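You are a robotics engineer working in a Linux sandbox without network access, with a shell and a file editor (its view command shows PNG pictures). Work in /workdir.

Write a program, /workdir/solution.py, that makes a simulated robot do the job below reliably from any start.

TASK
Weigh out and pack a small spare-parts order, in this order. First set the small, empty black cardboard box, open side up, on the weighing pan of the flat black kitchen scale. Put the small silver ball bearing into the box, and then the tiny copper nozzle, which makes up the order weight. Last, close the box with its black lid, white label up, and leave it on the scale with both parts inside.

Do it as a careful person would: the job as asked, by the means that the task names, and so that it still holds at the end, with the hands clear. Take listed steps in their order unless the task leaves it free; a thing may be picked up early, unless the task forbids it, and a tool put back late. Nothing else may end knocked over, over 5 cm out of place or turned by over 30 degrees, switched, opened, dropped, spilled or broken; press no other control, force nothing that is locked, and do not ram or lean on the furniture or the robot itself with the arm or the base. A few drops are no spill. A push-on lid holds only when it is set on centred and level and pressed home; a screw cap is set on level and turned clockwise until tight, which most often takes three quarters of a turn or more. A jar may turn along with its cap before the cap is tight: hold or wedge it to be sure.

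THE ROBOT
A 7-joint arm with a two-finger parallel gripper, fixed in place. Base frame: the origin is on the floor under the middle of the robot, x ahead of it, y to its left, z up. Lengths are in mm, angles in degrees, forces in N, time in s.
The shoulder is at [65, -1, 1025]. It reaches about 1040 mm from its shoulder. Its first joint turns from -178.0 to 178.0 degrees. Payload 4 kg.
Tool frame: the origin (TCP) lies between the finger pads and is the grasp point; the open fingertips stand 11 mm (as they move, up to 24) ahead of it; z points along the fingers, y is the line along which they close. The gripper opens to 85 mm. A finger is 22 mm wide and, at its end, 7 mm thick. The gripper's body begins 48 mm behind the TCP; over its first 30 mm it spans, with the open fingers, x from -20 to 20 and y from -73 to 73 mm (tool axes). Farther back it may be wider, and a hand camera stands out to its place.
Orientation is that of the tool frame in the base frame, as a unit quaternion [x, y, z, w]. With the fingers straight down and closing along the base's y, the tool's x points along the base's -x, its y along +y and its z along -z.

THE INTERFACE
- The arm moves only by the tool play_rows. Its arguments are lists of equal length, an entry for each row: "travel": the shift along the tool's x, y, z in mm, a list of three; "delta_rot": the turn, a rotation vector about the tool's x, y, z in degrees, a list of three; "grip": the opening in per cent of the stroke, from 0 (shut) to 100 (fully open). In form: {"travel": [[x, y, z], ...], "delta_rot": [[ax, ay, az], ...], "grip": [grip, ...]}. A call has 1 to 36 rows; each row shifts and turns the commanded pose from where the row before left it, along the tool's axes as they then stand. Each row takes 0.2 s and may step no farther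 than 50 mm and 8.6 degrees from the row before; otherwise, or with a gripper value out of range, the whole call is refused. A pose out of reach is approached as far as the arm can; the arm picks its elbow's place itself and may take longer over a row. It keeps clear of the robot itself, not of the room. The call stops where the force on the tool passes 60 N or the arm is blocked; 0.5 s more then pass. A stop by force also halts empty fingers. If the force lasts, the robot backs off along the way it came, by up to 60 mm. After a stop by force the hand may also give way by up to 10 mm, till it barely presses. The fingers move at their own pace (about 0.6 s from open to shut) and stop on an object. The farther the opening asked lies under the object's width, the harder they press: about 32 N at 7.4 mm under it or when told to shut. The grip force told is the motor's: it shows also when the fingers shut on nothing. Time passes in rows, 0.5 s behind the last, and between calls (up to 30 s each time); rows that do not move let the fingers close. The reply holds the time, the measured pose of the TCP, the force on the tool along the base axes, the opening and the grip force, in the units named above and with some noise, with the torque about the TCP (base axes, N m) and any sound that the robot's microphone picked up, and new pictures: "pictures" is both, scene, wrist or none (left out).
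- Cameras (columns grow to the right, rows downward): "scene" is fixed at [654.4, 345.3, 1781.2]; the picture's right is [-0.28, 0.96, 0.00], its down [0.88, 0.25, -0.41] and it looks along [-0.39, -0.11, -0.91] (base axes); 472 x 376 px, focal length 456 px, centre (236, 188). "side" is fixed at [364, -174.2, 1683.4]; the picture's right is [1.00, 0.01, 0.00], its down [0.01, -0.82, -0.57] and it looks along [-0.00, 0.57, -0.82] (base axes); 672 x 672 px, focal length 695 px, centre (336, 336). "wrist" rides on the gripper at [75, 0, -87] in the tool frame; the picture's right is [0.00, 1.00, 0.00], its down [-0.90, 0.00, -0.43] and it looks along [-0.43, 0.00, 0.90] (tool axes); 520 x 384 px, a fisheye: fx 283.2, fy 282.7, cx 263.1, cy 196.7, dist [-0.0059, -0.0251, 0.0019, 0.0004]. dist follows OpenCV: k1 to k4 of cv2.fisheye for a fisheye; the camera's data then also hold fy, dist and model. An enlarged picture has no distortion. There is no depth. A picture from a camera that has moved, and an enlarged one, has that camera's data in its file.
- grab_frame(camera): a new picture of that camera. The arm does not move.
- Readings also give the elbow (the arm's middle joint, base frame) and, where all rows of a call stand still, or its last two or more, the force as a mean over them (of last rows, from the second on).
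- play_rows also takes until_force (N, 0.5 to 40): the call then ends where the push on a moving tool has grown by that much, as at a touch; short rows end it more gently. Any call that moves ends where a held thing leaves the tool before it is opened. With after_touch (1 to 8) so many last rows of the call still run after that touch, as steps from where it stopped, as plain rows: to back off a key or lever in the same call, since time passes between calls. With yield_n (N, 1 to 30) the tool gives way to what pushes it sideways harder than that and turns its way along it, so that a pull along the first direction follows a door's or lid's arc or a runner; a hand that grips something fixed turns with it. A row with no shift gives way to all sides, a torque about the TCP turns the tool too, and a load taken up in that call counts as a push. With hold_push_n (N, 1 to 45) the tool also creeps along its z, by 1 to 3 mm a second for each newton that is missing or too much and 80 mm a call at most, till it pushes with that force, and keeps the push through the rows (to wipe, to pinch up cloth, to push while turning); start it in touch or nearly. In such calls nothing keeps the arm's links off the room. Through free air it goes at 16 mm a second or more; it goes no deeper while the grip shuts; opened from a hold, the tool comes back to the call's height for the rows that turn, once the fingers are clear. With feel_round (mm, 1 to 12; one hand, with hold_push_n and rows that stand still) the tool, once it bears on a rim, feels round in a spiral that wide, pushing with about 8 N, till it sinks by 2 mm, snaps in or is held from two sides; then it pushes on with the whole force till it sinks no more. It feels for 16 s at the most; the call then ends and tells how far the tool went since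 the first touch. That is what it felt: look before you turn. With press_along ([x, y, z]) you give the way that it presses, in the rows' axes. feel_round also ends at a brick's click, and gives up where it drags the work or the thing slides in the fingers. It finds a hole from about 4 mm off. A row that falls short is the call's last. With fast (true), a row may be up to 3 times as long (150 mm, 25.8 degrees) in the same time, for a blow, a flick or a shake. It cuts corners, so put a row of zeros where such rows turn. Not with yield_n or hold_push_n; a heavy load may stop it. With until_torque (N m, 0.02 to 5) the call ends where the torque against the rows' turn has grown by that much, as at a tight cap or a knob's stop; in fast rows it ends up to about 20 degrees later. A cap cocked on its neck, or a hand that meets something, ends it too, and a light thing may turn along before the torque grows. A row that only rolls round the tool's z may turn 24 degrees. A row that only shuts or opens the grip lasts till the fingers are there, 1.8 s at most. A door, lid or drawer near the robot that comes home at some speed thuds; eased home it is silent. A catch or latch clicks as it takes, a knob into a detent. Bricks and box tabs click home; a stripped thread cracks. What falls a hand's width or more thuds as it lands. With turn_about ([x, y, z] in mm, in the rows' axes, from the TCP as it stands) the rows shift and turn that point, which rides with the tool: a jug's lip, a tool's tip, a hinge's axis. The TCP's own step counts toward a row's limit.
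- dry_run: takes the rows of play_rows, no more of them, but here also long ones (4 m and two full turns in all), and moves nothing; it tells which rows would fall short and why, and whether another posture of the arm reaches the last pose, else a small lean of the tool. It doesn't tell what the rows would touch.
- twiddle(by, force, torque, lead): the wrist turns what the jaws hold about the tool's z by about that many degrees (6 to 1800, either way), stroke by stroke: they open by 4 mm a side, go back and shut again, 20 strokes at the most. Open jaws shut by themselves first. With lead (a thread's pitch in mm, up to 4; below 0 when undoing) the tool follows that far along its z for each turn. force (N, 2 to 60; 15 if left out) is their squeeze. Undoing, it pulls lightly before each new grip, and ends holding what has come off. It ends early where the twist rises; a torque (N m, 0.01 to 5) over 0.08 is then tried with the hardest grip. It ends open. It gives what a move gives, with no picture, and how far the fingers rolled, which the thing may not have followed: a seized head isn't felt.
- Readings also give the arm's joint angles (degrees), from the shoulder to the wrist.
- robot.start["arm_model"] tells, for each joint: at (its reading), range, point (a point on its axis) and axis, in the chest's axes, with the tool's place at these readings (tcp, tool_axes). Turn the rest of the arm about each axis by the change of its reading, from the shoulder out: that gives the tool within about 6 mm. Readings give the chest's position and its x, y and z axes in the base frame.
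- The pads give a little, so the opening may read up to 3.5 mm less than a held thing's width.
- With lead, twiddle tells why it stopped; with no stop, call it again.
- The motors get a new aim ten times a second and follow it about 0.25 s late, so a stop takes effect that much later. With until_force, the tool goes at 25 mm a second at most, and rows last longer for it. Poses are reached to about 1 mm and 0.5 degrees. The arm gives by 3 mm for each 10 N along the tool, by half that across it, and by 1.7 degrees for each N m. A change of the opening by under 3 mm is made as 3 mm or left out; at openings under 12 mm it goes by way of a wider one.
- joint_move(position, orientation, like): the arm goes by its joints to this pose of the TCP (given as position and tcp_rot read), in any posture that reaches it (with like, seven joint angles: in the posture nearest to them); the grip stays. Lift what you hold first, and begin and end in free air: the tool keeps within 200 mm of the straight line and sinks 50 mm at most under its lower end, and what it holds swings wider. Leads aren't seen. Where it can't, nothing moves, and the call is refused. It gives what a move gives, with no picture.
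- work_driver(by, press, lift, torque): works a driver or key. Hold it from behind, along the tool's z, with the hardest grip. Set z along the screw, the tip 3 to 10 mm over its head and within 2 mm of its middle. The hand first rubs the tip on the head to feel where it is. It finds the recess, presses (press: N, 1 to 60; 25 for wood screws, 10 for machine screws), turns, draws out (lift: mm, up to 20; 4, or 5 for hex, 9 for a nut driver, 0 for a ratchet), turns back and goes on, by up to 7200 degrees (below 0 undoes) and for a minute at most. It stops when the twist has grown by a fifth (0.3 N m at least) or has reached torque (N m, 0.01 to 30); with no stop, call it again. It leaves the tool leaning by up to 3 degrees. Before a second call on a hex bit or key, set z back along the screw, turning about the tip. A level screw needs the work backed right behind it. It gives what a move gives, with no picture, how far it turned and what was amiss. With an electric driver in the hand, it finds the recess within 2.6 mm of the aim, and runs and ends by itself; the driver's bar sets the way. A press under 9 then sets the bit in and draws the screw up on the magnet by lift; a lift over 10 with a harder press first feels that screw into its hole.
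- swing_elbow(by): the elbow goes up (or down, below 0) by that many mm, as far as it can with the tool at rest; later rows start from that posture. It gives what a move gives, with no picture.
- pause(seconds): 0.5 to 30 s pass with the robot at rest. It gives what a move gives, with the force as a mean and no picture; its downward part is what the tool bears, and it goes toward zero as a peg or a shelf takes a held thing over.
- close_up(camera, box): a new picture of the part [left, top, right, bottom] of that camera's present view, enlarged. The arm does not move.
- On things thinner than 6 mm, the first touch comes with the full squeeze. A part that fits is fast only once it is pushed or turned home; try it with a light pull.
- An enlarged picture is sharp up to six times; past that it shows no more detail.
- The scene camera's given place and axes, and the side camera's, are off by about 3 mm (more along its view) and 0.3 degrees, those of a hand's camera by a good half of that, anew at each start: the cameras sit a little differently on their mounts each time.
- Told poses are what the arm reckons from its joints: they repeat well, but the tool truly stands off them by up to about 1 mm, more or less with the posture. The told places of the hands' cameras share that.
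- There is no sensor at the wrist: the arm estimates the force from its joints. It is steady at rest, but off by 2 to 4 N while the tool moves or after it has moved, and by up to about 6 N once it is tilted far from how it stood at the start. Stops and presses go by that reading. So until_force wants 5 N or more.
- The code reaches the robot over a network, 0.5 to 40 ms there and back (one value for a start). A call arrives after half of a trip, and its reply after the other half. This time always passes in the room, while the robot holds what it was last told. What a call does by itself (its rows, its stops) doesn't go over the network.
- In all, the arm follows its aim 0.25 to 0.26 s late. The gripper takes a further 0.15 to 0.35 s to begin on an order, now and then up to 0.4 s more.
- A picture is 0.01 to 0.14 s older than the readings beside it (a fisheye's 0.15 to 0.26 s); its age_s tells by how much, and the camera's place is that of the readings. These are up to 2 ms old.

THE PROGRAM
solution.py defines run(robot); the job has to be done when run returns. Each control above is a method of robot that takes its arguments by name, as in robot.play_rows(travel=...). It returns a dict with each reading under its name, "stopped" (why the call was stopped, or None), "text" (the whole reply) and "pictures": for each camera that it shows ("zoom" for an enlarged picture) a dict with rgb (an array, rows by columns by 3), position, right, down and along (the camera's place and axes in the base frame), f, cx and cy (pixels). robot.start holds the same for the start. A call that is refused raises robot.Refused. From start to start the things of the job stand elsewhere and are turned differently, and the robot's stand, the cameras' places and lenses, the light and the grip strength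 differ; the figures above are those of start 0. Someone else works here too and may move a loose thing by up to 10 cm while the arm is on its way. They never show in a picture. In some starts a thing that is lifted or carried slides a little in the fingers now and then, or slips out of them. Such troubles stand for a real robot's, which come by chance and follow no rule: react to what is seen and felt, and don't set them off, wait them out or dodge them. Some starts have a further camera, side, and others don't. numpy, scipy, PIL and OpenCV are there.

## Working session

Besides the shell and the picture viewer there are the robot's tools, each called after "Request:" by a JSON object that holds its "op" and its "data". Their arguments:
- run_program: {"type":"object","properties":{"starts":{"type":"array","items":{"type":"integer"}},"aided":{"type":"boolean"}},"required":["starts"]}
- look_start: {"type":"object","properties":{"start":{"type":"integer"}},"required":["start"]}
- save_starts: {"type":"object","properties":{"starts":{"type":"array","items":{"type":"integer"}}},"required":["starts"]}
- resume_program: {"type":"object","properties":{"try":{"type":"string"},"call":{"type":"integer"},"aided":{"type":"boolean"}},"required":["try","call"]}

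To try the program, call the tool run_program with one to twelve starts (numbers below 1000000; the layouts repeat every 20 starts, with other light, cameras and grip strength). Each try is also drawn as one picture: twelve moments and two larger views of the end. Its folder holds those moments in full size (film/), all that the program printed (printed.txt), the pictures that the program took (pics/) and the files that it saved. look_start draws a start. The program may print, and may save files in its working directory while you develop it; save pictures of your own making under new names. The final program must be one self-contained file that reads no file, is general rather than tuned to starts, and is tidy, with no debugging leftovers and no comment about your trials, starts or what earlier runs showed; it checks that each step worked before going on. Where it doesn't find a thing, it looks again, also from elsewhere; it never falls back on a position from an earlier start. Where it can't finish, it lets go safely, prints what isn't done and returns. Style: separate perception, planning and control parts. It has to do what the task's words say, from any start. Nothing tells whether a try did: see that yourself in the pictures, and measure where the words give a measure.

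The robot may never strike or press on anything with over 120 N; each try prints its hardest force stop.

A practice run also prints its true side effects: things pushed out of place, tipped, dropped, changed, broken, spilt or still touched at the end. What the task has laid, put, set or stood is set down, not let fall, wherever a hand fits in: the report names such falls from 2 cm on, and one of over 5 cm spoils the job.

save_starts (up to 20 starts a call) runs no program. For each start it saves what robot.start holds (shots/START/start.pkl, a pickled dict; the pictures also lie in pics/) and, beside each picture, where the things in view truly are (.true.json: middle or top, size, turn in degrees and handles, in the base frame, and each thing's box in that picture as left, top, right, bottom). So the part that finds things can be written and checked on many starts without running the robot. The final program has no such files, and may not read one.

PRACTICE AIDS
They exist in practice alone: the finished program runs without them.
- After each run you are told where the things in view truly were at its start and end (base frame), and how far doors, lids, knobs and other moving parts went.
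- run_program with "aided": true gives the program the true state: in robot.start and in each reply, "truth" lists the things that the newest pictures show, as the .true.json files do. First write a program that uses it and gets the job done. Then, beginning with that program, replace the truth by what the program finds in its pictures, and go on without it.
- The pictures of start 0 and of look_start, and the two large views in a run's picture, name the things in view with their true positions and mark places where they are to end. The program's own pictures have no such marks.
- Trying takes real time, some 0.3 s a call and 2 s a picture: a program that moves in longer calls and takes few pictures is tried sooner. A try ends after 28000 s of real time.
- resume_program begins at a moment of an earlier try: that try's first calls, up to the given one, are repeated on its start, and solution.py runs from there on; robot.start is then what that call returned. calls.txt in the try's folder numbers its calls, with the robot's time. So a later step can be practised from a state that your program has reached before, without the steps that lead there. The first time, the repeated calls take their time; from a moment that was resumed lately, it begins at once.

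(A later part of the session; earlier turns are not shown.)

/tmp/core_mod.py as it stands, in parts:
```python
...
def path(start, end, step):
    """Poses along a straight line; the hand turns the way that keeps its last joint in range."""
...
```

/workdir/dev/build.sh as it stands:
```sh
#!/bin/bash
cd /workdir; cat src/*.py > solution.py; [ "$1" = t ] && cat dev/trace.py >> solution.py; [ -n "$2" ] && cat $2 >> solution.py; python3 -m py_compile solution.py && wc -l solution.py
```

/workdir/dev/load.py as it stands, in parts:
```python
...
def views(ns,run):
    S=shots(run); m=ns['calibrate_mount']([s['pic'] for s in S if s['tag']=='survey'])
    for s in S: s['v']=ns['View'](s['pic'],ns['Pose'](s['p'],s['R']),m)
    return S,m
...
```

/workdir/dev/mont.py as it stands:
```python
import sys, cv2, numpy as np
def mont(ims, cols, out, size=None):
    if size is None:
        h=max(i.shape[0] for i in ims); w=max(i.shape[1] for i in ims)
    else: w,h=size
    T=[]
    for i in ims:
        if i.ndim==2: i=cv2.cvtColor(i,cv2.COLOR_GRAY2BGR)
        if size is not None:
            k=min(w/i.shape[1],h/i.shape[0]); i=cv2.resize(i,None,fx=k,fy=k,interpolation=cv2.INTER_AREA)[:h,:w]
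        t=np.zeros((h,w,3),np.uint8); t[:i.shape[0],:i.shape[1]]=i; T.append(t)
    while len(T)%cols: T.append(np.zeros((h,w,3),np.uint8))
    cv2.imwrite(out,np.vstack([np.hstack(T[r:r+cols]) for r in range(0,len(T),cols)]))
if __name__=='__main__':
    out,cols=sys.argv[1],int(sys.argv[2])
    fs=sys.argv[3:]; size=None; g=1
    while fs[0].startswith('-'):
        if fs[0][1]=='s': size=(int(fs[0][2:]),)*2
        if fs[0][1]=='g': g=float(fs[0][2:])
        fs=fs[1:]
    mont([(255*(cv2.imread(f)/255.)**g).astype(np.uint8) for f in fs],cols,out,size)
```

Request:
{"op": "run_program", "data": {"starts": [300,301,302,303,305,308,311,316], "aided": true}}

```text
start 300: the program ran to its end; ended at 231 s after 189 calls; force stops 0; side effects: none; picture: runs/031_start300/film.png
truly, at the start (base frame, mm): nozzle box middle [331.0, 342.0, 887.0], turned -33.0 degrees; kitchen scale pan top [409.0, 508.0, 898.0], turned -45.0 degrees; ball bearing middle [581.0, 101.0, 883.0], turned -64.0 degrees; copper nozzle middle [605.0, 152.0, 886.0], turned -85.0 degrees; nozzle box lid middle [536.0, 200.0, 886.0], turned 132.0 degrees; kitchen scale tare button middle [374.0, 395.0, 899.0], slid to -0.0 (shut 0.0, open 2.0); kitchen scale middle [396.0, 495.0, 889.0], turned -45.0 degrees
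truly, at the end (base frame, mm): nozzle box middle [405.0, 514.0, 905.0], turned 45.0 degrees; kitchen scale pan top [409.0, 508.0, 898.0], turned -45.0 degrees; ball bearing middle [406.0, 510.0, 903.0], turned 54.0 degrees; copper nozzle middle [414.0, 526.0, 906.0], turned -55.0 degrees; nozzle box lid middle [405.0, 514.0, 908.0], turned -135.0 degrees; kitchen scale middle [396.0, 495.0, 889.0], turned -45.0 degrees; kitchen scale tare button middle [374.0, 395.0, 899.0], slid to -0.0 (shut 0.0, open 2.0); frame corner screw middle [317.0, 702.0, 902.0], turned to 0.0 degrees (shut 0.0, open 1440.0); frame corner middle [354.0, 708.0, 889.0], turned -45.0 degrees; steel parts dish middle [686.0, 495.0, 901.0], turned -45.0 degrees; orange test cube middle [664.0, 644.0, 890.0], turned 5.0 degrees; white test cube middle [705.0, 621.0, 890.0], turned -20.0 degrees; blue test cube middle [724.0, 580.0, 890.0], turned -45.0 degrees; glass wash jar middle [226.0, 820.0, 925.0], turned -45.0 degrees; filament dryer dial middle [476.0, 873.0, 923.0], turned to 0.0 degrees (shut 0.0, open 180.0); spares case latch middle [768.0, 301.0, 965.0], slid to 0.0 (shut 0.0, open 26.0)
truly, parts that move: kitchen scale tare button slides from 0 (shut) to 2 (open) mm: -0 at the start, -0 to -0 on the way, -0 at the end; spares case latch slides from 0 (shut) to 26 (open) mm: 0 at the start, 0 to 0 on the way, 0 at the end; spares case lid turns from 0 (shut) to 96 (open) degrees: -0 at the start, -0 to -0 on the way, -0 at the end; frame corner screw turns from 0 (shut) to 1440 (open) degrees: 0 at the start, 0 to 0 on the way, 0 at the end; filament dryer dial turns from 0 (shut) to 180 (open) degrees: 0 at the start, 0 to 0 on the way, 0 at the end
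Trying again: the nozzle has moved.
Trying again: the lid didn't go on.
Done: the box stands closed on the scale with the bearing and the nozzle in it.

start 301: the program ran to its end; ended at 217 s after 187 calls; force stops 0; side effects: none; picture: runs/031_start301/film.png
truly, at the start (base frame, mm): nozzle box middle [477.0, 169.0, 887.0], turned -19.0 degrees; kitchen scale pan top [444.0, 472.0, 898.0], turned -45.0 degrees; ball bearing middle [622.0, 144.0, 883.0], turned -8.0 degrees; copper nozzle middle [550.0, 231.0, 886.0], turned -136.0 degrees; nozzle box lid middle [369.0, 276.0, 886.0], turned 32.0 degrees; kitchen scale tare button middle [409.0, 360.0, 899.0], slid to -0.0 (shut 0.0, open 2.0); kitchen scale middle [431.0, 460.0, 889.0], turned -45.0 degrees
truly, at the end (base frame, mm): nozzle box middle [440.0, 482.0, 905.0], turned 45.0 degrees; kitchen scale pan top [444.0, 472.0, 898.0], turned -45.0 degrees; ball bearing middle [441.0, 477.0, 903.0], turned 116.0 degrees; copper nozzle middle [449.0, 493.0, 906.0], turned -116.0 degrees; nozzle box lid middle [440.0, 482.0, 908.0], turned 45.0 degrees; kitchen scale middle [431.0, 460.0, 889.0], turned -45.0 degrees; kitchen scale tare button middle [409.0, 360.0, 899.0], slid to -0.0 (shut 0.0, open 2.0); frame corner screw middle [352.0, 666.0, 902.0], turned to 0.0 degrees (shut 0.0, open 1440.0); frame corner middle [390.0, 673.0, 889.0], turned -45.0 degrees; steel parts dish middle [721.0, 460.0, 901.0], turned -45.0 degrees; orange test cube middle [700.0, 608.0, 890.0], turned 5.0 degrees; white test cube middle [741.0, 585.0, 890.0], turned -20.0 degrees; blue test cube middle [759.0, 544.0, 890.0], turned -45.0 degrees; glass wash jar middle [262.0, 785.0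, 925.0], turned -45.0 degrees; filament dryer dial middle [512.0, 837.0, 923.0], turned to 0.0 degrees (shut 0.0, open 180.0); filament dryer cord middle [684.0, 742.0, 891.0]
truly, parts that move: kitchen scale tare button slides from 0 (shut) to 2 (open) mm: -0 at the start, -0 to -0 on the way, -0 at the end; spares case latch slides from 0 (shut) to 26 (open) mm: 0 at the start, 0 to 0 on the way, 0 at the end; spares case lid turns from 0 (shut) to 96 (open) degrees: -0 at the start, -0 to -0 on the way, -0 at the end; frame corner screw turns from 0 (shut) to 1440 (open) degrees: 0 at the start, 0 to 0 on the way, 0 at the end; filament dryer dial turns from 0 (shut) to 180 (open) degrees: 0 at the start, 0 to 0 on the way, 0 at the end
Trying again: the bearing has moved.
Trying again: the lid didn't go on.
Done: the box stands closed on the scale with the bearing and the nozzle in it.

start 302: the program ran to its end; ended at 243 s after 207 calls; force stops 0; side effects: none; picture: runs/031_start302/film.png
truly, at the start (base frame, mm): nozzle box middle [543.0, 84.0, 887.0], turned -39.0 degrees; kitchen scale pan top [409.0, 437.0, 898.0], turned -45.0 degrees; ball bearing middle [604.0, 322.0, 883.0], turned 165.0 degrees; copper nozzle middle [245.0, 334.0, 886.0], turned -156.0 degrees; nozzle box lid middle [409.0, 164.0, 886.0], turned 74.0 degrees; kitchen scale tare button middle [374.0, 325.0, 899.0], slid to -0.0 (shut 0.0, open 2.0)
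truly, at the end (base frame, mm): nozzle box middle [405.0, 450.0, 905.0], turned 45.0 degrees; kitchen scale pan top [409.0, 437.0, 898.0], turned -45.0 degrees; ball bearing middle [406.0, 445.0, 903.0], turned -74.0 degrees; nozzle box lid middle [405.0, 450.0, 908.0], turned 45.0 degrees; kitchen scale middle [396.0, 424.0, 889.0], turned -45.0 degrees; kitchen scale tare button middle [374.0, 325.0, 899.0], slid to -0.0 (shut 0.0, open 2.0); frame corner screw middle [317.0, 631.0, 902.0], turned to 0.0 degrees (shut 0.0, open 1440.0); frame corner middle [354.0, 637.0, 889.0], turned -45.0 degrees; steel parts dish middle [686.0, 425.0, 901.0], turned -45.0 degrees; orange test cube middle [664.0, 573.0, 890.0], turned 5.0 degrees; white test cube middle [705.0, 550.0, 890.0], turned -20.0 degrees; blue test cube middle [724.0, 509.0, 890.0], turned -45.0 degrees; glass wash jar middle [226.0, 750.0, 925.0], turned -45.0 degrees; filament dryer dial middle [476.0, 802.0, 923.0], turned to 0.0 degrees (shut 0.0, open 180.0); filament dryer cord middle [649.0, 707.0, 891.0]; spares case latch middle [768.0, 231.0, 965.0], slid to 0.0 (shut 0.0, open 26.0)
truly, parts that move: kitchen scale tare button slides from 0 (shut) to 2 (open) mm: -0 at the start, -0 to -0 on the way, -0 at the end; spares case latch slides from 0 (shut) to 26 (open) mm: 0 at the start, 0 to 0 on the way, 0 at the end; spares case lid turns from 0 (shut) to 96 (open) degrees: -0 at the start, -0 to -0 on the way, -0 at the end; frame corner screw turns from 0 (shut) to 1440 (open) degrees: 0 at the start, 0 to 0 on the way, 0 at the end; printer door turns from 0 (shut) to 100 (open) degrees: 57.1 at the start, 57.1 to 57.1 on the way, 57.1 at the end; filament dryer dial turns from 0 (shut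) to 180 (open) degrees: 0 at the start, 0 to 0 on the way, 0 at the end
Trying again: the box has moved.
Trying again: the thing slipped out of the fingers.
Trying again: the lid didn't go on.
Done: the box stands closed on the scale with the bearing and the nozzle in it.

start 303: the program ran to its end; ended at 230 s after 189 calls; force stops 0; side effects: none; picture: runs/031_start303/film.png
truly, at the start (base frame, mm): nozzle box middle [486.0, 372.0, 887.0], turned 155.0 degrees; kitchen scale pan top [444.0, 543.0, 898.0], turned -45.0 degrees; ball bearing middle [515.0, 310.0, 883.0], turned -47.0 degrees; copper nozzle middle [558.0, 501.0, 886.0], turned -29.0 degrees; nozzle box lid middle [616.0, 256.0, 886.0], turned 81.0 degrees; kitchen scale tare button middle [409.0, 431.0, 899.0], slid to -0.0 (shut 0.0, open 2.0); kitchen scale middle [431.0, 531.0, 889.0], turned -45.0 degrees
truly, at the end (base frame, mm): nozzle box middle [446.0, 558.0, 905.0], turned -135.0 degrees; kitchen scale pan top [444.0, 543.0, 898.0], turned -45.0 degrees; ball bearing middle [446.0, 553.0, 903.0], turned 56.0 degrees; copper nozzle middle [456.0, 569.0, 906.0], turned 45.0 degrees; nozzle box lid middle [446.0, 557.0, 908.0], turned 45.0 degrees; kitchen scale middle [431.0, 531.0, 889.0], turned -45.0 degrees; kitchen scale tare button middle [409.0, 431.0, 899.0], slid to -0.0 (shut 0.0, open 2.0); frame corner screw middle [352.0, 737.0, 902.0], turned to 0.0 degrees (shut 0.0, open 1440.0); frame corner middle [389.0, 744.0, 889.0], turned -45.0 degrees; steel parts dish middle [721.0, 531.0, 901.0], turned -45.0 degrees; orange test cube middle [700.0, 679.0, 890.0], turned 5.0 degrees; white test cube middle [741.0, 656.0, 890.0], turned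 -20.0 degrees; blue test cube middle [759.0, 615.0, 890.0], turned -45.0 degrees; glass wash jar middle [261.0, 856.0, 925.0], turned -45.0 degrees; filament dryer dial middle [512.0, 908.0, 923.0], turned to 0.0 degrees (shut 0.0, open 180.0); filament dryer cord middle [684.0, 813.0, 891.0]
truly, parts that move: kitchen scale tare button slides from 0 (shut) to 2 (open) mm: -0 at the start, -0 to -0 on the way, -0 at the end; spares case latch slides from 0 (shut) to 26 (open) mm: 0 at the start, 0 to 0 on the way, 0 at the end; spares case lid turns from 0 (shut) to 96 (open) degrees: -0 at the start, -0 to -0 on the way, -0 at the end; frame corner screw turns from 0 (shut) to 1440 (open) degrees: 0 at the start, 0 to 0 on the way, 0 at the end; filament dryer dial turns from 0 (shut) to 180 (open) degrees: 0 at the start, 0 to 0 on the way, 0 at the end
Trying again: the nozzle has moved.
Trying again: the lid didn't go on.
Done: the box stands closed on the scale with the bearing and the nozzle in it.

start 305: the program ran to its end; ended at 214 s after 175 calls; force stops 0; side effects: none; picture: runs/031_start305/film.png
truly, at the start (base frame, mm): nozzle box middle [570.0, 445.0, 887.0], turned 61.0 degrees; kitchen scale pan top [409.0, 508.0, 898.0], turned -45.0 degrees; ball bearing middle [404.0, 312.0, 883.0], turned -51.0 degrees; copper nozzle middle [556.0, 147.0, 886.0], turned -97.0 degrees; nozzle box lid middle [477.0, 202.0, 886.0], turned 71.0 degrees; kitchen scale tare button middle [374.0, 395.0, 899.0], slid to -0.0 (shut 0.0, open 2.0); spares case latch middle [768.0, 301.0, 965.0], slid to 0.0 (shut 0.0, open 26.0); kitchen scale middle [396.0, 495.0, 889.0], turned -45.0 degrees
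truly, at the end (base frame, mm): nozzle box middle [409.0, 514.0, 905.0], turned 45.0 degrees; kitchen scale pan top [409.0, 508.0, 898.0], turned -45.0 degrees; ball bearing middle [411.0, 507.0, 903.0], turned 38.0 degrees; copper nozzle middle [417.0, 525.0, 906.0], turned -73.0 degrees; nozzle box lid middle [409.0, 515.0, 908.0], turned 45.0 degrees; kitchen scale middle [396.0, 495.0, 889.0], turned -45.0 degrees; kitchen scale tare button middle [374.0, 395.0, 899.0], slid to -0.0 (shut 0.0, open 2.0); frame corner screw middle [317.0, 702.0, 902.0], turned to 0.0 degrees (shut 0.0, open 1440.0); frame corner middle [354.0, 708.0, 889.0], turned -45.0 degrees; steel parts dish middle [686.0, 495.0, 901.0], turned -45.0 degrees; orange test cube middle [664.0, 644.0, 890.0], turned 5.0 degrees; white test cube middle [705.0, 621.0, 890.0], turned -20.0 degrees; blue test cube middle [724.0, 580.0, 890.0], turned -45.0 degrees; glass wash jar middle [226.0, 820.0, 925.0], turned -45.0 degrees; filament dryer dial middle [476.0, 873.0, 923.0], turned to 0.0 degrees (shut 0.0, open 180.0); spares case latch middle [768.0, 301.0, 965.0], slid to 0.0 (shut 0.0, open 26.0)
truly, parts that move: kitchen scale tare button slides from 0 (shut) to 2 (open) mm: -0 at the start, -0 to -0 on the way, -0 at the end; spares case latch slides from 0 (shut) to 26 (open) mm: 0 at the start, 0 to 0 on the way, 0 at the end; spares case lid turns from 0 (shut) to 96 (open) degrees: -0 at the start, -0 to -0 on the way, -0 at the end; frame corner screw turns from 0 (shut) to 1440 (open) degrees: 0 at the start, 0 to 0 on the way, 0 at the end; filament dryer dial turns from 0 (shut) to 180 (open) degrees: 0 at the start, 0 to 0 on the way, 0 at the end
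Trying again: the lid didn't go on.
Done: the box stands closed on the scale with the bearing and the nozzle in it.

start 308: the program ran to its end; ended at 242 s after 196 calls; force stops 0; side effects: none; picture: runs/031_start308/film.png
truly, at the start (base frame, mm): nozzle box middle [497.0, 91.0, 887.0], turned -137.0 degrees; kitchen scale pan top [373.0, 472.0, 898.0], turned -45.0 degrees; ball bearing middle [542.0, 253.0, 883.0], turned 99.0 degrees; copper nozzle middle [569.0, 160.0, 886.0], turned 166.0 degrees; nozzle box lid middle [709.0, 127.0, 886.0], turned 150.0 degrees; kitchen scale tare button middle [339.0, 360.0, 899.0], slid to -0.0 (shut 0.0, open 2.0); kitchen scale middle [361.0, 460.0, 889.0], turned -45.0 degrees; spares case latch middle [733.0, 266.0, 965.0], slid to 0.0 (shut 0.0, open 26.0); steel parts dish middle [651.0, 460.0, 901.0], turned -45.0 degrees
truly, at the end (base frame, mm): nozzle box middle [372.0, 487.0, 905.0], turned -134.0 degrees; kitchen scale pan top [373.0, 472.0, 898.0], turned -45.0 degrees; ball bearing middle [373.0, 481.0, 903.0], turned -157.0 degrees; copper nozzle middle [379.0, 498.0, 903.0], turned 136.0 degrees; nozzle box lid middle [372.0, 487.0, 908.0], turned -134.0 degrees; kitchen scale middle [361.0, 460.0, 889.0], turned -45.0 degrees; kitchen scale tare button middle [339.0, 360.0, 899.0], slid to -0.0 (shut 0.0, open 2.0); frame corner screw middle [281.0, 666.0, 902.0], turned to 0.0 degrees (shut 0.0, open 1440.0); frame corner middle [319.0, 673.0, 889.0], turned -45.0 degrees; steel parts dish middle [651.0, 460.0, 901.0], turned -45.0 degrees; orange test cube middle [629.0, 608.0, 890.0], turned 5.0 degrees; white test cube middle [670.0, 585.0, 890.0], turned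 -20.0 degrees; blue test cube middle [689.0, 544.0, 890.0], turned -45.0 degrees; glass wash jar middle [191.0, 785.0, 925.0], turned -45.0 degrees; filament dryer dial middle [441.0, 837.0, 923.0], turned to 0.0 degrees (shut 0.0, open 180.0); filament dryer cord middle [614.0, 742.0, 891.0]
truly, parts that move: kitchen scale tare button slides from 0 (shut) to 2 (open) mm: -0 at the start, -0 to -0 on the way, -0 at the end; spares case latch slides from 0 (shut) to 26 (open) mm: 0 at the start, 0 to 0 on the way, 0 at the end; spares case lid turns from 0 (shut) to 96 (open) degrees: -0 at the start, -0 to -0 on the way, -0 at the end; frame corner screw turns from 0 (shut) to 1440 (open) degrees: 0 at the start, 0 to 0 on the way, 0 at the end; filament dryer dial turns from 0 (shut) to 180 (open) degrees: 0 at the start, 0 to 0 on the way, 0 at the end
Trying again: the thing slipped out of the fingers.
Trying again: the lid didn't go on.
Done: the box stands closed on the scale with the bearing and the nozzle in it.

start 311: the program ran to its end; ended at 270 s after 225 calls; force stops 0; side effects: none; picture: runs/031_start311/film.png
truly, at the start (base frame, mm): nozzle box middle [586.0, 282.0, 887.0], turned -180.0 degrees; kitchen scale pan top [408.0, 579.0, 898.0], turned -45.0 degrees; ball bearing middle [647.0, 316.0, 883.0], turned 146.0 degrees; copper nozzle middle [239.0, 475.0, 886.0], turned -58.0 degrees; nozzle box lid middle [635.0, 211.0, 886.0], turned -151.0 degrees; kitchen scale tare button middle [374.0, 466.0, 899.0], slid to -0.0 (shut 0.0, open 2.0); kitchen scale middle [396.0, 566.0, 889.0], turned -45.0 degrees
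truly, at the end (base frame, mm): nozzle box middle [408.0, 593.0, 905.0], turned -136.0 degrees; kitchen scale pan top [408.0, 579.0, 898.0], turned -45.0 degrees; ball bearing middle [408.0, 588.0, 903.0], turned -81.0 degrees; copper nozzle middle [418.0, 603.0, 906.0], turned -69.0 degrees; nozzle box lid middle [408.0, 594.0, 908.0], turned -136.0 degrees; kitchen scale middle [396.0, 566.0, 889.0], turned -45.0 degrees; kitchen scale tare button middle [374.0, 466.0, 899.0], slid to -0.0 (shut 0.0, open 2.0); frame corner screw middle [316.0, 772.0, 902.0], turned to 0.0 degrees (shut 0.0, open 1440.0); frame corner middle [354.0, 779.0, 889.0], turned -45.0 degrees; steel parts dish middle [686.0, 566.0, 901.0], turned -45.0 degrees; orange test cube middle [664.0, 714.0, 890.0], turned 5.0 degrees; white test cube middle [705.0, 692.0, 890.0], turned -20.0 degrees; blue test cube middle [724.0, 651.0, 890.0], turned -45.0 degrees; glass wash jar middle [226.0, 891.0, 925.0], turned -45.0 degrees; filament dryer dial middle [476.0, 943.0, 923.0], turned to 0.0 degrees (shut 0.0, open 180.0); filament dryer cord middle [649.0, 849.0, 891.0]
truly, parts that move: kitchen scale tare button slides from 0 (shut) to 2 (open) mm: -0 at the start, -0 to -0 on the way, -0 at the end; spares case latch slides from 0 (shut) to 26 (open) mm: 0 at the start, 0 to 0 on the way, 0 at the end; spares case lid turns from 0 (shut) to 96 (open) degrees: -0 at the start, -0 to -0 on the way, -0 at the end; frame corner screw turns from 0 (shut) to 1440 (open) degrees: 0 at the start, 0 to 0 on the way, 0 at the end; filament dryer dial turns from 0 (shut) to 180 (open) degrees: 0 at the start, 0 to 0 on the way, 0 at the end; printer door turns from 0 (shut) to 100 (open) degrees: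 57.1 at the start, 57.1 to 57.1 on the way, 57.1 at the end
Trying again: the thing slipped out of the fingers.
Trying again: the bearing has moved.
Trying again: the bearing has moved.
Trying again: the bearing has moved.
Trying again: the lid didn't go on.
Done: the box stands closed on the scale with the bearing and the nozzle in it.

start 316: the program ran to its end; ended at 215 s after 183 calls; force stops 0; side effects: none; picture: runs/031_start316/film.png
truly, at the start (base frame, mm): nozzle box middle [553.0, 392.0, 887.0], turned 161.0 degrees; kitchen scale pan top [373.0, 472.0, 898.0], turned -45.0 degrees; ball bearing middle [597.0, 340.0, 883.0], turned -130.0 degrees; copper nozzle middle [503.0, 146.0, 886.0], turned 160.0 degrees; nozzle box lid middle [264.0, 320.0, 886.0], turned 1.0 degrees; kitchen scale tare button middle [339.0, 360.0, 899.0], slid to -0.0 (shut 0.0, open 2.0); kitchen scale middle [360.0, 460.0, 889.0], turned -45.0 degrees; frame corner screw middle [281.0, 666.0, 902.0], turned to 0.0 degrees (shut 0.0, open 1440.0); frame corner middle [319.0, 673.0, 889.0], turned -45.0 degrees; glass wash jar middle [191.0, 785.0, 925.0], turned -45.0 degrees
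truly, at the end (base frame, mm): nozzle box middle [373.0, 479.0, 905.0], turned -135.0 degrees; kitchen scale pan top [373.0, 473.0, 898.0], turned -45.0 degrees; ball bearing middle [376.0, 474.0, 903.0], turned -23.0 degrees; copper nozzle middle [383.0, 490.0, 906.0], turned 167.0 degrees; nozzle box lid middle [374.0, 479.0, 908.0], turned 45.0 degrees; kitchen scale middle [360.0, 460.0, 889.0], turned -45.0 degrees; kitchen scale tare button middle [339.0, 360.0, 899.0], slid to -0.0 (shut 0.0, open 2.0); frame corner screw middle [281.0, 666.0, 902.0], turned to 0.0 degrees (shut 0.0, open 1440.0); frame corner middle [319.0, 673.0, 889.0], turned -45.0 degrees; steel parts dish middle [650.0, 460.0, 901.0], turned -45.0 degrees; orange test cube middle [629.0, 608.0, 890.0], turned 5.0 degrees; white test cube middle [670.0, 586.0, 890.0], turned -20.0 degrees; blue test cube middle [689.0, 545.0, 890.0], turned -45.0 degrees; glass wash jar middle [191.0, 785.0, 925.0], turned -45.0 degrees; filament dryer dial middle [441.0, 837.0, 923.0], turned to 0.0 degrees (shut 0.0, open 180.0); spares case latch middle [733.0, 266.0, 965.0], slid to 0.0 (shut 0.0, open 26.0)
truly, parts that move: kitchen scale tare button slides from 0 (shut) to 2 (open) mm: -0 at the start, -0 to -0 on the way, -0 at the end; frame corner screw turns from 0 (shut) to 1440 (open) degrees: 0 at the start, 0 to 0 on the way, 0 at the end; spares case latch slides from 0 (shut) to 26 (open) mm: 0 at the start, 0 to 0 on the way, 0 at the end; spares case lid turns from 0 (shut) to 96 (open) degrees: -0 at the start, -0 to -0 on the way, -0 at the end; filament dryer dial turns from 0 (shut) to 180 (open) degrees: 0 at the start, 0 to 0 on the way, 0 at the end
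Trying again: the nozzle has moved.
Trying again: the lid didn't go on.
Done: the box stands closed on the scale with the bearing and the nozzle in it.
```

```bash
cd /workdir; grep -H "^STRESS" runs/031*/log.txt | sed 's/runs.031_//; s/.log.txt//' | cut -c1-140; echo; grep -n "RAISED\|^pick\|^locate( bear\|^confirm( bear" runs/031_start311/log.txt | cut -c1-230 | head -30
```

```text
start300:STRESS 1 [4.3 2.9 4. ] FAIL False [411.0, 515.0, 912.0] 14 [405.0, 509.0, 905.0] 0
start300:STRESS 2 [4.3 2.9 4. ] ok True [405.0, 514.0, 908.0] 0 [405.0, 515.0, 905.0] 0
start301:STRESS 1 [-4.2  4.9  0. ] FAIL False [438.0, 482.0, 919.0] 2 [441.0, 479.0, 906.0] 0
start301:STRESS 2 [-4.2  4.9  0. ] ok True [441.0, 483.0, 908.0] 0 [440.0, 483.0, 905.0] 0
start302:STRESS 1 [-1.6  5.5  0. ] FAIL False [405.0, 447.0, 920.0] 1 [406.0, 444.0, 905.0] 0
start302:STRESS 2 [-1.6  5.5  0. ] ok True [405.0, 450.0, 908.0] 0 [405.0, 450.0, 905.0] 0
start303:STRESS 1 [4.2 1.1 0. ] FAIL False [449.0, 550.0, 919.0] 1 [446.0, 552.0, 905.0] 0
start303:STRESS 2 [4.2 1.1 0. ] ok True [446.0, 558.0, 908.0] 0 [446.0, 558.0, 905.0] 0
start305:STRESS 1 [5.7 1.3 4. ] FAIL False [415.0, 515.0, 920.0] 14 [409.0, 508.0, 905.0] 0
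start305:STRESS 2 [5.7 1.3 4. ] ok True [409.0, 515.0, 908.0] 0 [408.0, 515.0, 905.0] 0
start308:STRESS 1 [4.8 0.4 0. ] FAIL False [377.0, 480.0, 920.0] 1 [372.0, 483.0, 905.0] 0
start308:STRESS 2 [4.8 0.4 0. ] ok True [372.0, 488.0, 908.0] 0 [372.0, 487.0, 905.0] 0
start311:STRESS 1 [ 5.6 -1.5  0. ] FAIL False [414.0, 585.0, 919.0] 2 [408.0, 588.0, 905.0] 0
start311:STRESS 2 [ 5.6 -1.5  0. ] ok True [408.0, 593.0, 908.0] 0 [408.0, 593.0, 905.0] 0
start316:STRESS 1 [-5.4  1.   4. ] FAIL False [368.0, 480.0, 918.0] 3 [375.0, 474.0, 905.0] 0
start316:STRESS 2 [-5.4  1.   4. ] ok True [374.0, 479.0, 908.0] 0 [374.0, 479.0, 905.0] 0

46:pick( box ([408.9 579.1 909.6 y45.0 t0.0],[408.9 579.1 909.6 y-135.0 t0.0])) -> None 1.4s TRUE [586.0, 282.0, 888.0] y-180.0 t0 foot880.0
68:pick( box ([408.9 579.1 908.6 y45.0 t0.0],[408.9 579.1 908.6 y-135.0 t0.0])) -> None 1.4s TRUE [586.0, 281.0, 888.0] y180.0 t0 foot880.0
95:locate( bearing) -> ([647.0 317.0 880.0 y-0.0 t0.1],V25) 2.1s TRUE [647.0, 316.0, 883.0] y146.0 t0 foot880.0
98:confirm( bearing V27 [647.0 317.0 880.0 y0.0 t0.0]) -> [646.8 315.7 878.3 y-0.0 t0.5] 0.0s TRUE [647.0, 316.0, 883.0] y146.0 t0 foot880.0
102:confirm( bearing V28 [646.8 315.7 878.3 y0.0 t0.0]) -> None 0.1s TRUE [736.0, 357.0, 883.0] y144.0 t0 foot880.0
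103:pick( bearing) RAISED Setback the bearing has moved TRUE [736.0, 357.0, 883.0] y144.0 t0 foot880.0
119:locate( bearing) -> ([736.7 356.4 880.2 y0.0 t0.2],V33) 0.2s TRUE [736.0, 357.0, 883.0] y144.0 t0 foot880.0
122:confirm( bearing V35 [736.7 356.4 880.2 y0.0 t0.0]) -> [736.4 357.0 880.5 y-0.0 t0.6] 0.0s TRUE [736.0, 357.0, 883.0] y144.0 t0 foot880.0
125:confirm( bearing V36 [736.4 357.0 880.5 y0.0 t0.0]) -> None 0.1s TRUE [736.0, 357.0, 883.0] y144.0 t0 foot880.0
126:pick( bearing) RAISED Setback the bearing has moved TRUE [736.0, 357.0, 883.0] y144.0 t0 foot880.0
139:locate( bearing) -> ([734.6 357.8 879.1 y-0.0 t0.2],V40) 0.1s TRUE [736.0, 357.0, 883.0] y144.0 t0 foot880.0
142:confirm( bearing V42 [734.6 357.8 879.1 y0.0 t0.0]) -> [736.7 356.8 879.5 y-0.0 t0.2] 0.0s TRUE [736.0, 357.0, 883.0] y144.0 t0 foot880.0
145:confirm( bearing V43 [736.7 356.8 879.5 y0.0 t0.0]) -> None 0.1s TRUE [736.0, 357.0, 883.0] y144.0 t0 foot880.0
146:pick( bearing) RAISED Setback the bearing has moved TRUE [736.0, 357.0, 883.0] y144.0 t0 foot880.0
159:locate( bearing) -> ([736.6 356.9 880.5 y0.0 t0.2],V47) 0.1s TRUE [736.0, 357.0, 883.0] y144.0 t0 foot880.0
162:confirm( bearing V49 [736.6 356.9 880.5 y0.0 t0.0]) -> [736.7 356.5 879.7 y0.0 t0.3] 0.0s TRUE [736.0, 357.0, 883.0] y144.0 t0 foot880.0
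166:confirm( bearing V50 [736.7 356.5 879.7 y0.0 t0.0]) -> [736.2 356.9 879.5 y0.0 t0.1] 0.0s TRUE [736.0, 357.0, 883.0] y144.0 t0 foot880.0
169:pick( bearing) -> None 0.6s TRUE [736.0, 357.0, 884.0] y144.0 t0 foot880.0
214:pick( nozzle) -> None 0.8s TRUE [239.0, 476.0, 887.0] y-48.0 t1 foot881.0
250:pick( lid ([408.6 579.7 921.4 y44.7 t0.0],[408.6 579.7 921.4 y-135.3 t0.0])) -> None 0.3s TRUE [635.0, 211.0, 886.0] y-151.0 t0 foot880.0
311:pick( lid ([407.9 587.7 920.9 y44.3 t0.0],[407.9 587.7 920.9 y-135.7 t0.0])) -> None 0.4s TRUE [636.0, 211.0, 887.0] y-150.0 t0 foot880.0
```

```bash
cd /workdir; sed -n '119,127p;139,147p;159,169p' runs/031_start311/log.txt | cut -c1-170; cat dev/load.py | head -40; cat > /tmp/m.py <<'E'
import sys; sys.path.insert(0,'/workdir/dev')
from load import *
src=''.join(open(f).read() for f in sorted(glob.glob('/workdir/src/*.py')))
ns={}; exec(src,ns)
import pickle,cv2
V=pickle.load(open('/workdir/runs/031_start311/views.pkl','rb'))
ims=[cv2.resize(cv2.imdecode(V[i]['pic']['rgb'],1)[...,::-1],(400,400)) for i in (36,43,50)]
cv2.imwrite('/workdir/v/m.png',np.hstack(ims))
E
python3 /tmp/m.py
```

```text
locate( bearing) -> ([736.7 356.4 880.2 y0.0 t0.2],V33) 0.2s TRUE [736.0, 357.0, 883.0] y144.0 t0 foot880.0
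plan_grip(bearing [736.7 356.4 880.2 y0.0 t0.0] arr(1286, 3) 878.99 () False ([646.8 315.7 904.6 y30.0 t0.0])) -> grip[-1.4 -0.8 27.6 y30.0 t15.0]w22.0 0.2s TRUE [736.0, 
   #79 play_ n4 [736.0 355.4 950.0 y30.0 t15.0] w34.0/0.1 F[1.2, 0.0, -0.2] j3=-6.9 j4=24.1 t101.0  
confirm( bearing V35 [736.7 356.4 880.2 y0.0 t0.0]) -> [736.4 357.0 880.5 y-0.0 t0.6] 0.0s TRUE [736.0, 357.0, 883.0] y144.0 t0 foot880.0
   #81 play_ n3 [735.3 356.0 928.1 y30.0 t15.0] w34.0/0.1 F[2.1, 1.7, -0.3] j3=-6.9 j4=28.7 t102.2  
   #82 play_ n5 [735.5 356.3 907.1 y30.0 t15.0] w34.0/0.1 F[1.4, 1.0, 1.4] j3=-6.9 j4=32.0 t103.8  
confirm( bearing V36 [736.4 357.0 880.5 y0.0 t0.0]) -> None 0.1s TRUE [736.0, 357.0, 883.0] y144.0 t0 foot880.0
pick( bearing) RAISED Setback the bearing has moved TRUE [736.0, 357.0, 883.0] y144.0 t0 foot880.0
   #84 play_ n4 [736.0 356.1 949.4 y30.0 t15.0] w34.0/0.1 F[2.8, -0.8, -0.2] j3=-6.8 j4=24.1 t105.2  
locate( bearing) -> ([734.6 357.8 879.1 y-0.0 t0.2],V40) 0.1s TRUE [736.0, 357.0, 883.0] y144.0 t0 foot880.0
plan_grip(bearing [734.6 357.8 879.1 y0.0 t0.0] arr(1271, 3) 878.99 () False ([646.8 315.7 904.6 y30.0 t0.0],[735.0 356.2 908.1 y30.0 t15.0])) -> grip[-6.4 -3.7 27.6 y30.
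   #92 play_ n4 [728.7 354.1 947.5 y29.7 t15.0] w34.3/0.0 F[2.2, 0.7, -1.2] j3=-7.4 j4=29.0 t114.2  
confirm( bearing V42 [734.6 357.8 879.1 y0.0 t0.0]) -> [736.7 356.8 879.5 y-0.0 t0.2] 0.0s TRUE [736.0, 357.0, 883.0] y144.0 t0 foot880.0
   #94 play_ n3 [730.8 353.1 926.9 y29.5 t15.0] w34.3/0.0 F[1.5, 1.7, -1.3] j3=-7.3 j4=31.9 t115.4  
   #95 play_ n5 [731.3 353.5 906.2 y29.5 t15.0] w34.3/0.1 F[2.2, 1.6, 1.0] j3=-7.3 j4=34.6 t116.9  
confirm( bearing V43 [736.7 356.8 879.5 y0.0 t0.0]) -> None 0.1s TRUE [736.0, 357.0, 883.0] y144.0 t0 foot880.0
pick( bearing) RAISED Setback the bearing has moved TRUE [736.0, 357.0, 883.0] y144.0 t0 foot880.0
   #97 play_ n4 [731.0 353.3 948.4 y29.7 t15.0] w34.3/0.1 F[1.4, 0.3, -0.7] j3=-7.2 j4=27.8 t118.3  
locate( bearing) -> ([736.6 356.9 880.5 y0.0 t0.2],V47) 0.1s TRUE [736.0, 357.0, 883.0] y144.0 t0 foot880.0
plan_grip(bearing [736.6 356.9 880.5 y0.0 t0.0] arr(1263, 3) 878.99 () False ([646.8 315.7 904.6 y30.0 t0.0],[735.0 356.2 908.1 y30.0 t15.0],[730.3 353.1 907.1 y30.0 t15.
   #105 play_ n7 [735.0 357.5 950.1 y-0.1 t17.9] w34.3/0.1 F[2.4, 0.3, -0.2] j3=4.0 j4=27.0 t128.1  
confirm( bearing V49 [736.6 356.9 880.5 y0.0 t0.0]) -> [736.7 356.5 879.7 y0.0 t0.3] 0.0s TRUE [736.0, 357.0, 883.0] y144.0 t0 foot880.0
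   #107 play_ n3 [735.5 357.1 926.9 y0.0 t17.9] w34.3/0.1 F[-0.1, 0.6, 1.9] j3=4.0 j4=31.1 t129.3  
   #108 play_ n2 [734.5 356.7 927.2 y0.0 t18.1] w34.3/0.1 F[-0.6, 1.4, 0.9] j3=4.0 j4=31.8 t130.2  
   #109 play_ n5 [734.7 356.8 907.0 y0.0 t17.9] w34.0/0.0 F[1.5, -1.4, 0.6] j3=4.1 j4=34.4 t131.8  
confirm( bearing V50 [736.7 356.5 879.7 y0.0 t0.0]) -> [736.2 356.9 879.5 y0.0 t0.1] 0.0s TRUE [736.0, 357.0, 883.0] y144.0 t0 foot880.0
   #111 play_ n2 [734.7 356.8 907.2 y0.0 t17.9] w34.0/0.0 F[1.5, -1.4, 0.6] j3=4.1 j4=34.5 t132.8  
   #112 play_ n1 [734.7 356.8 907.2 y0.0 t17.9] w22.1/22.5 F[1.4, -1.4, 0.5] j3=4.1 j4=34.5 t134.1  
pick( bearing) -> None 0.6s TRUE [736.0, 357.0, 884.0] y144.0 t0 foot880.0
import glob,pickle,sys,os,numpy as np,cv2
sys.path.insert(0,'/workdir/dev')
from mont import mont
def core(upto='z'):
    src=''.join(open(f).read() for f in sorted(glob.glob('/workdir/src/*.py')) if os.path.basename(f)[0]<=upto)
    open('/tmp/core_mod.py','w').write(src); ns={}
    exec(compile(src,'/tmp/core_mod.py','exec'),ns); return ns
def shots(run): return pickle.load(open(f'/workdir/runs/{run}/shots.pkl','rb'))
RUNS=[f'008_start{i}' for i in (0,1,2,3,6,7,8,12,14,18)]
def draw(view,edges,pose,good=None,g=0.7,k=1):
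    im=(255*(view.rgb[...,::-1]/255.)**g).astype(np.uint8).copy()
    if k!=1: im=cv2.resize(im,None,fx=k,fy=k,interpolation=cv2.INTER_CUBIC)
    for i,(a,b,s) in enumerate(edges):
        pa,pb=[tuple((((view.project(pose(p))+0.5)*k-0.5)*16).round().astype(int).tolist()) for p in (a,b)]
        cv2.line(im,pa,pb,(0,255,0) if good is None or good[i]>0.15 else (0,0,255),1,cv2.LINE_AA,4)
    return im
def views(ns,run):
    S=shots(run); m=ns['calibrate_mount']([s['pic'] for s in S if s['tag']=='survey'])
    for s in S: s['v']=ns['View'](s['pic'],ns['Pose'](s['p'],s['R']),m)
    return S,m
def true(ns,s,name):
    t=s['truth'][name]; yaw=t['yaw']+(90 if 'scale' in name else 0)
    return ns['level'](*t['centre'][:2],t['foot_top_z'][0],yaw)
np.set_printoptions(precision=2,suppress=True,linewidth=200)
def rv(ns,run):
    """views of a traced run"""
    V=pickle.load(open(f'/workdir/runs/{run}/views.pkl','rb'))
    class L:
        def __len__(s): return len(V)
        def truth(s,i): return V[i]['truth']
        def __getitem__(s,i):
            v=V[i]; pic=dict(v['pic'],rgb=cv2.imdecode(v['pic']['rgb'],1))
            return ns['View'](pic,ns['Pose'](v['p'],v['R']),ns['Pose'](v['mount'],ns['MOUNT'].R))
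    return L()
def im(view,g=0.6): return (255*(view.rgb[...,::-1]/255.)**g).astype(np.uint8)
```

View /workdir/v/m.png

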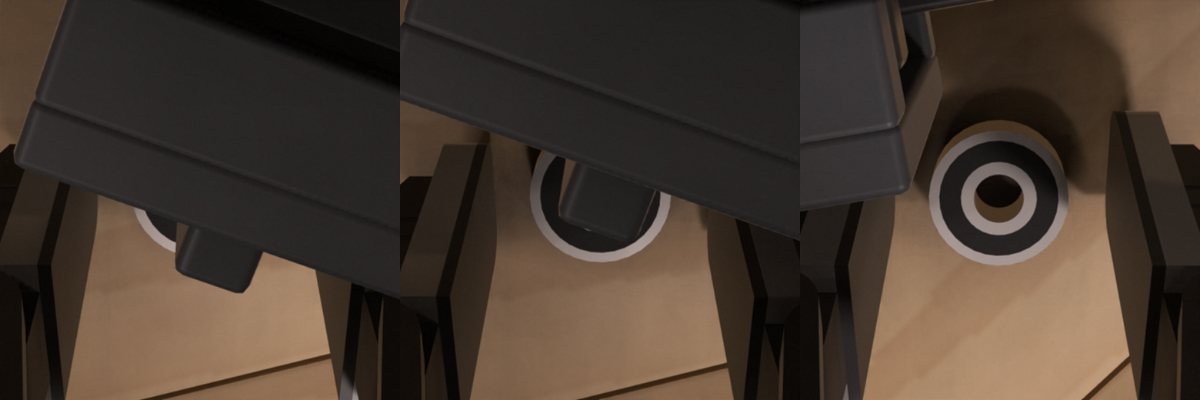

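```bash
cd /workdir; dev/build.sh t; rm -rf runs/00* runs/01* 2>/dev/null; df -h /workdir | tail -1
```

```text
1452 solution.py
/dev/vda        252G  5.4G   76G   7% /
```

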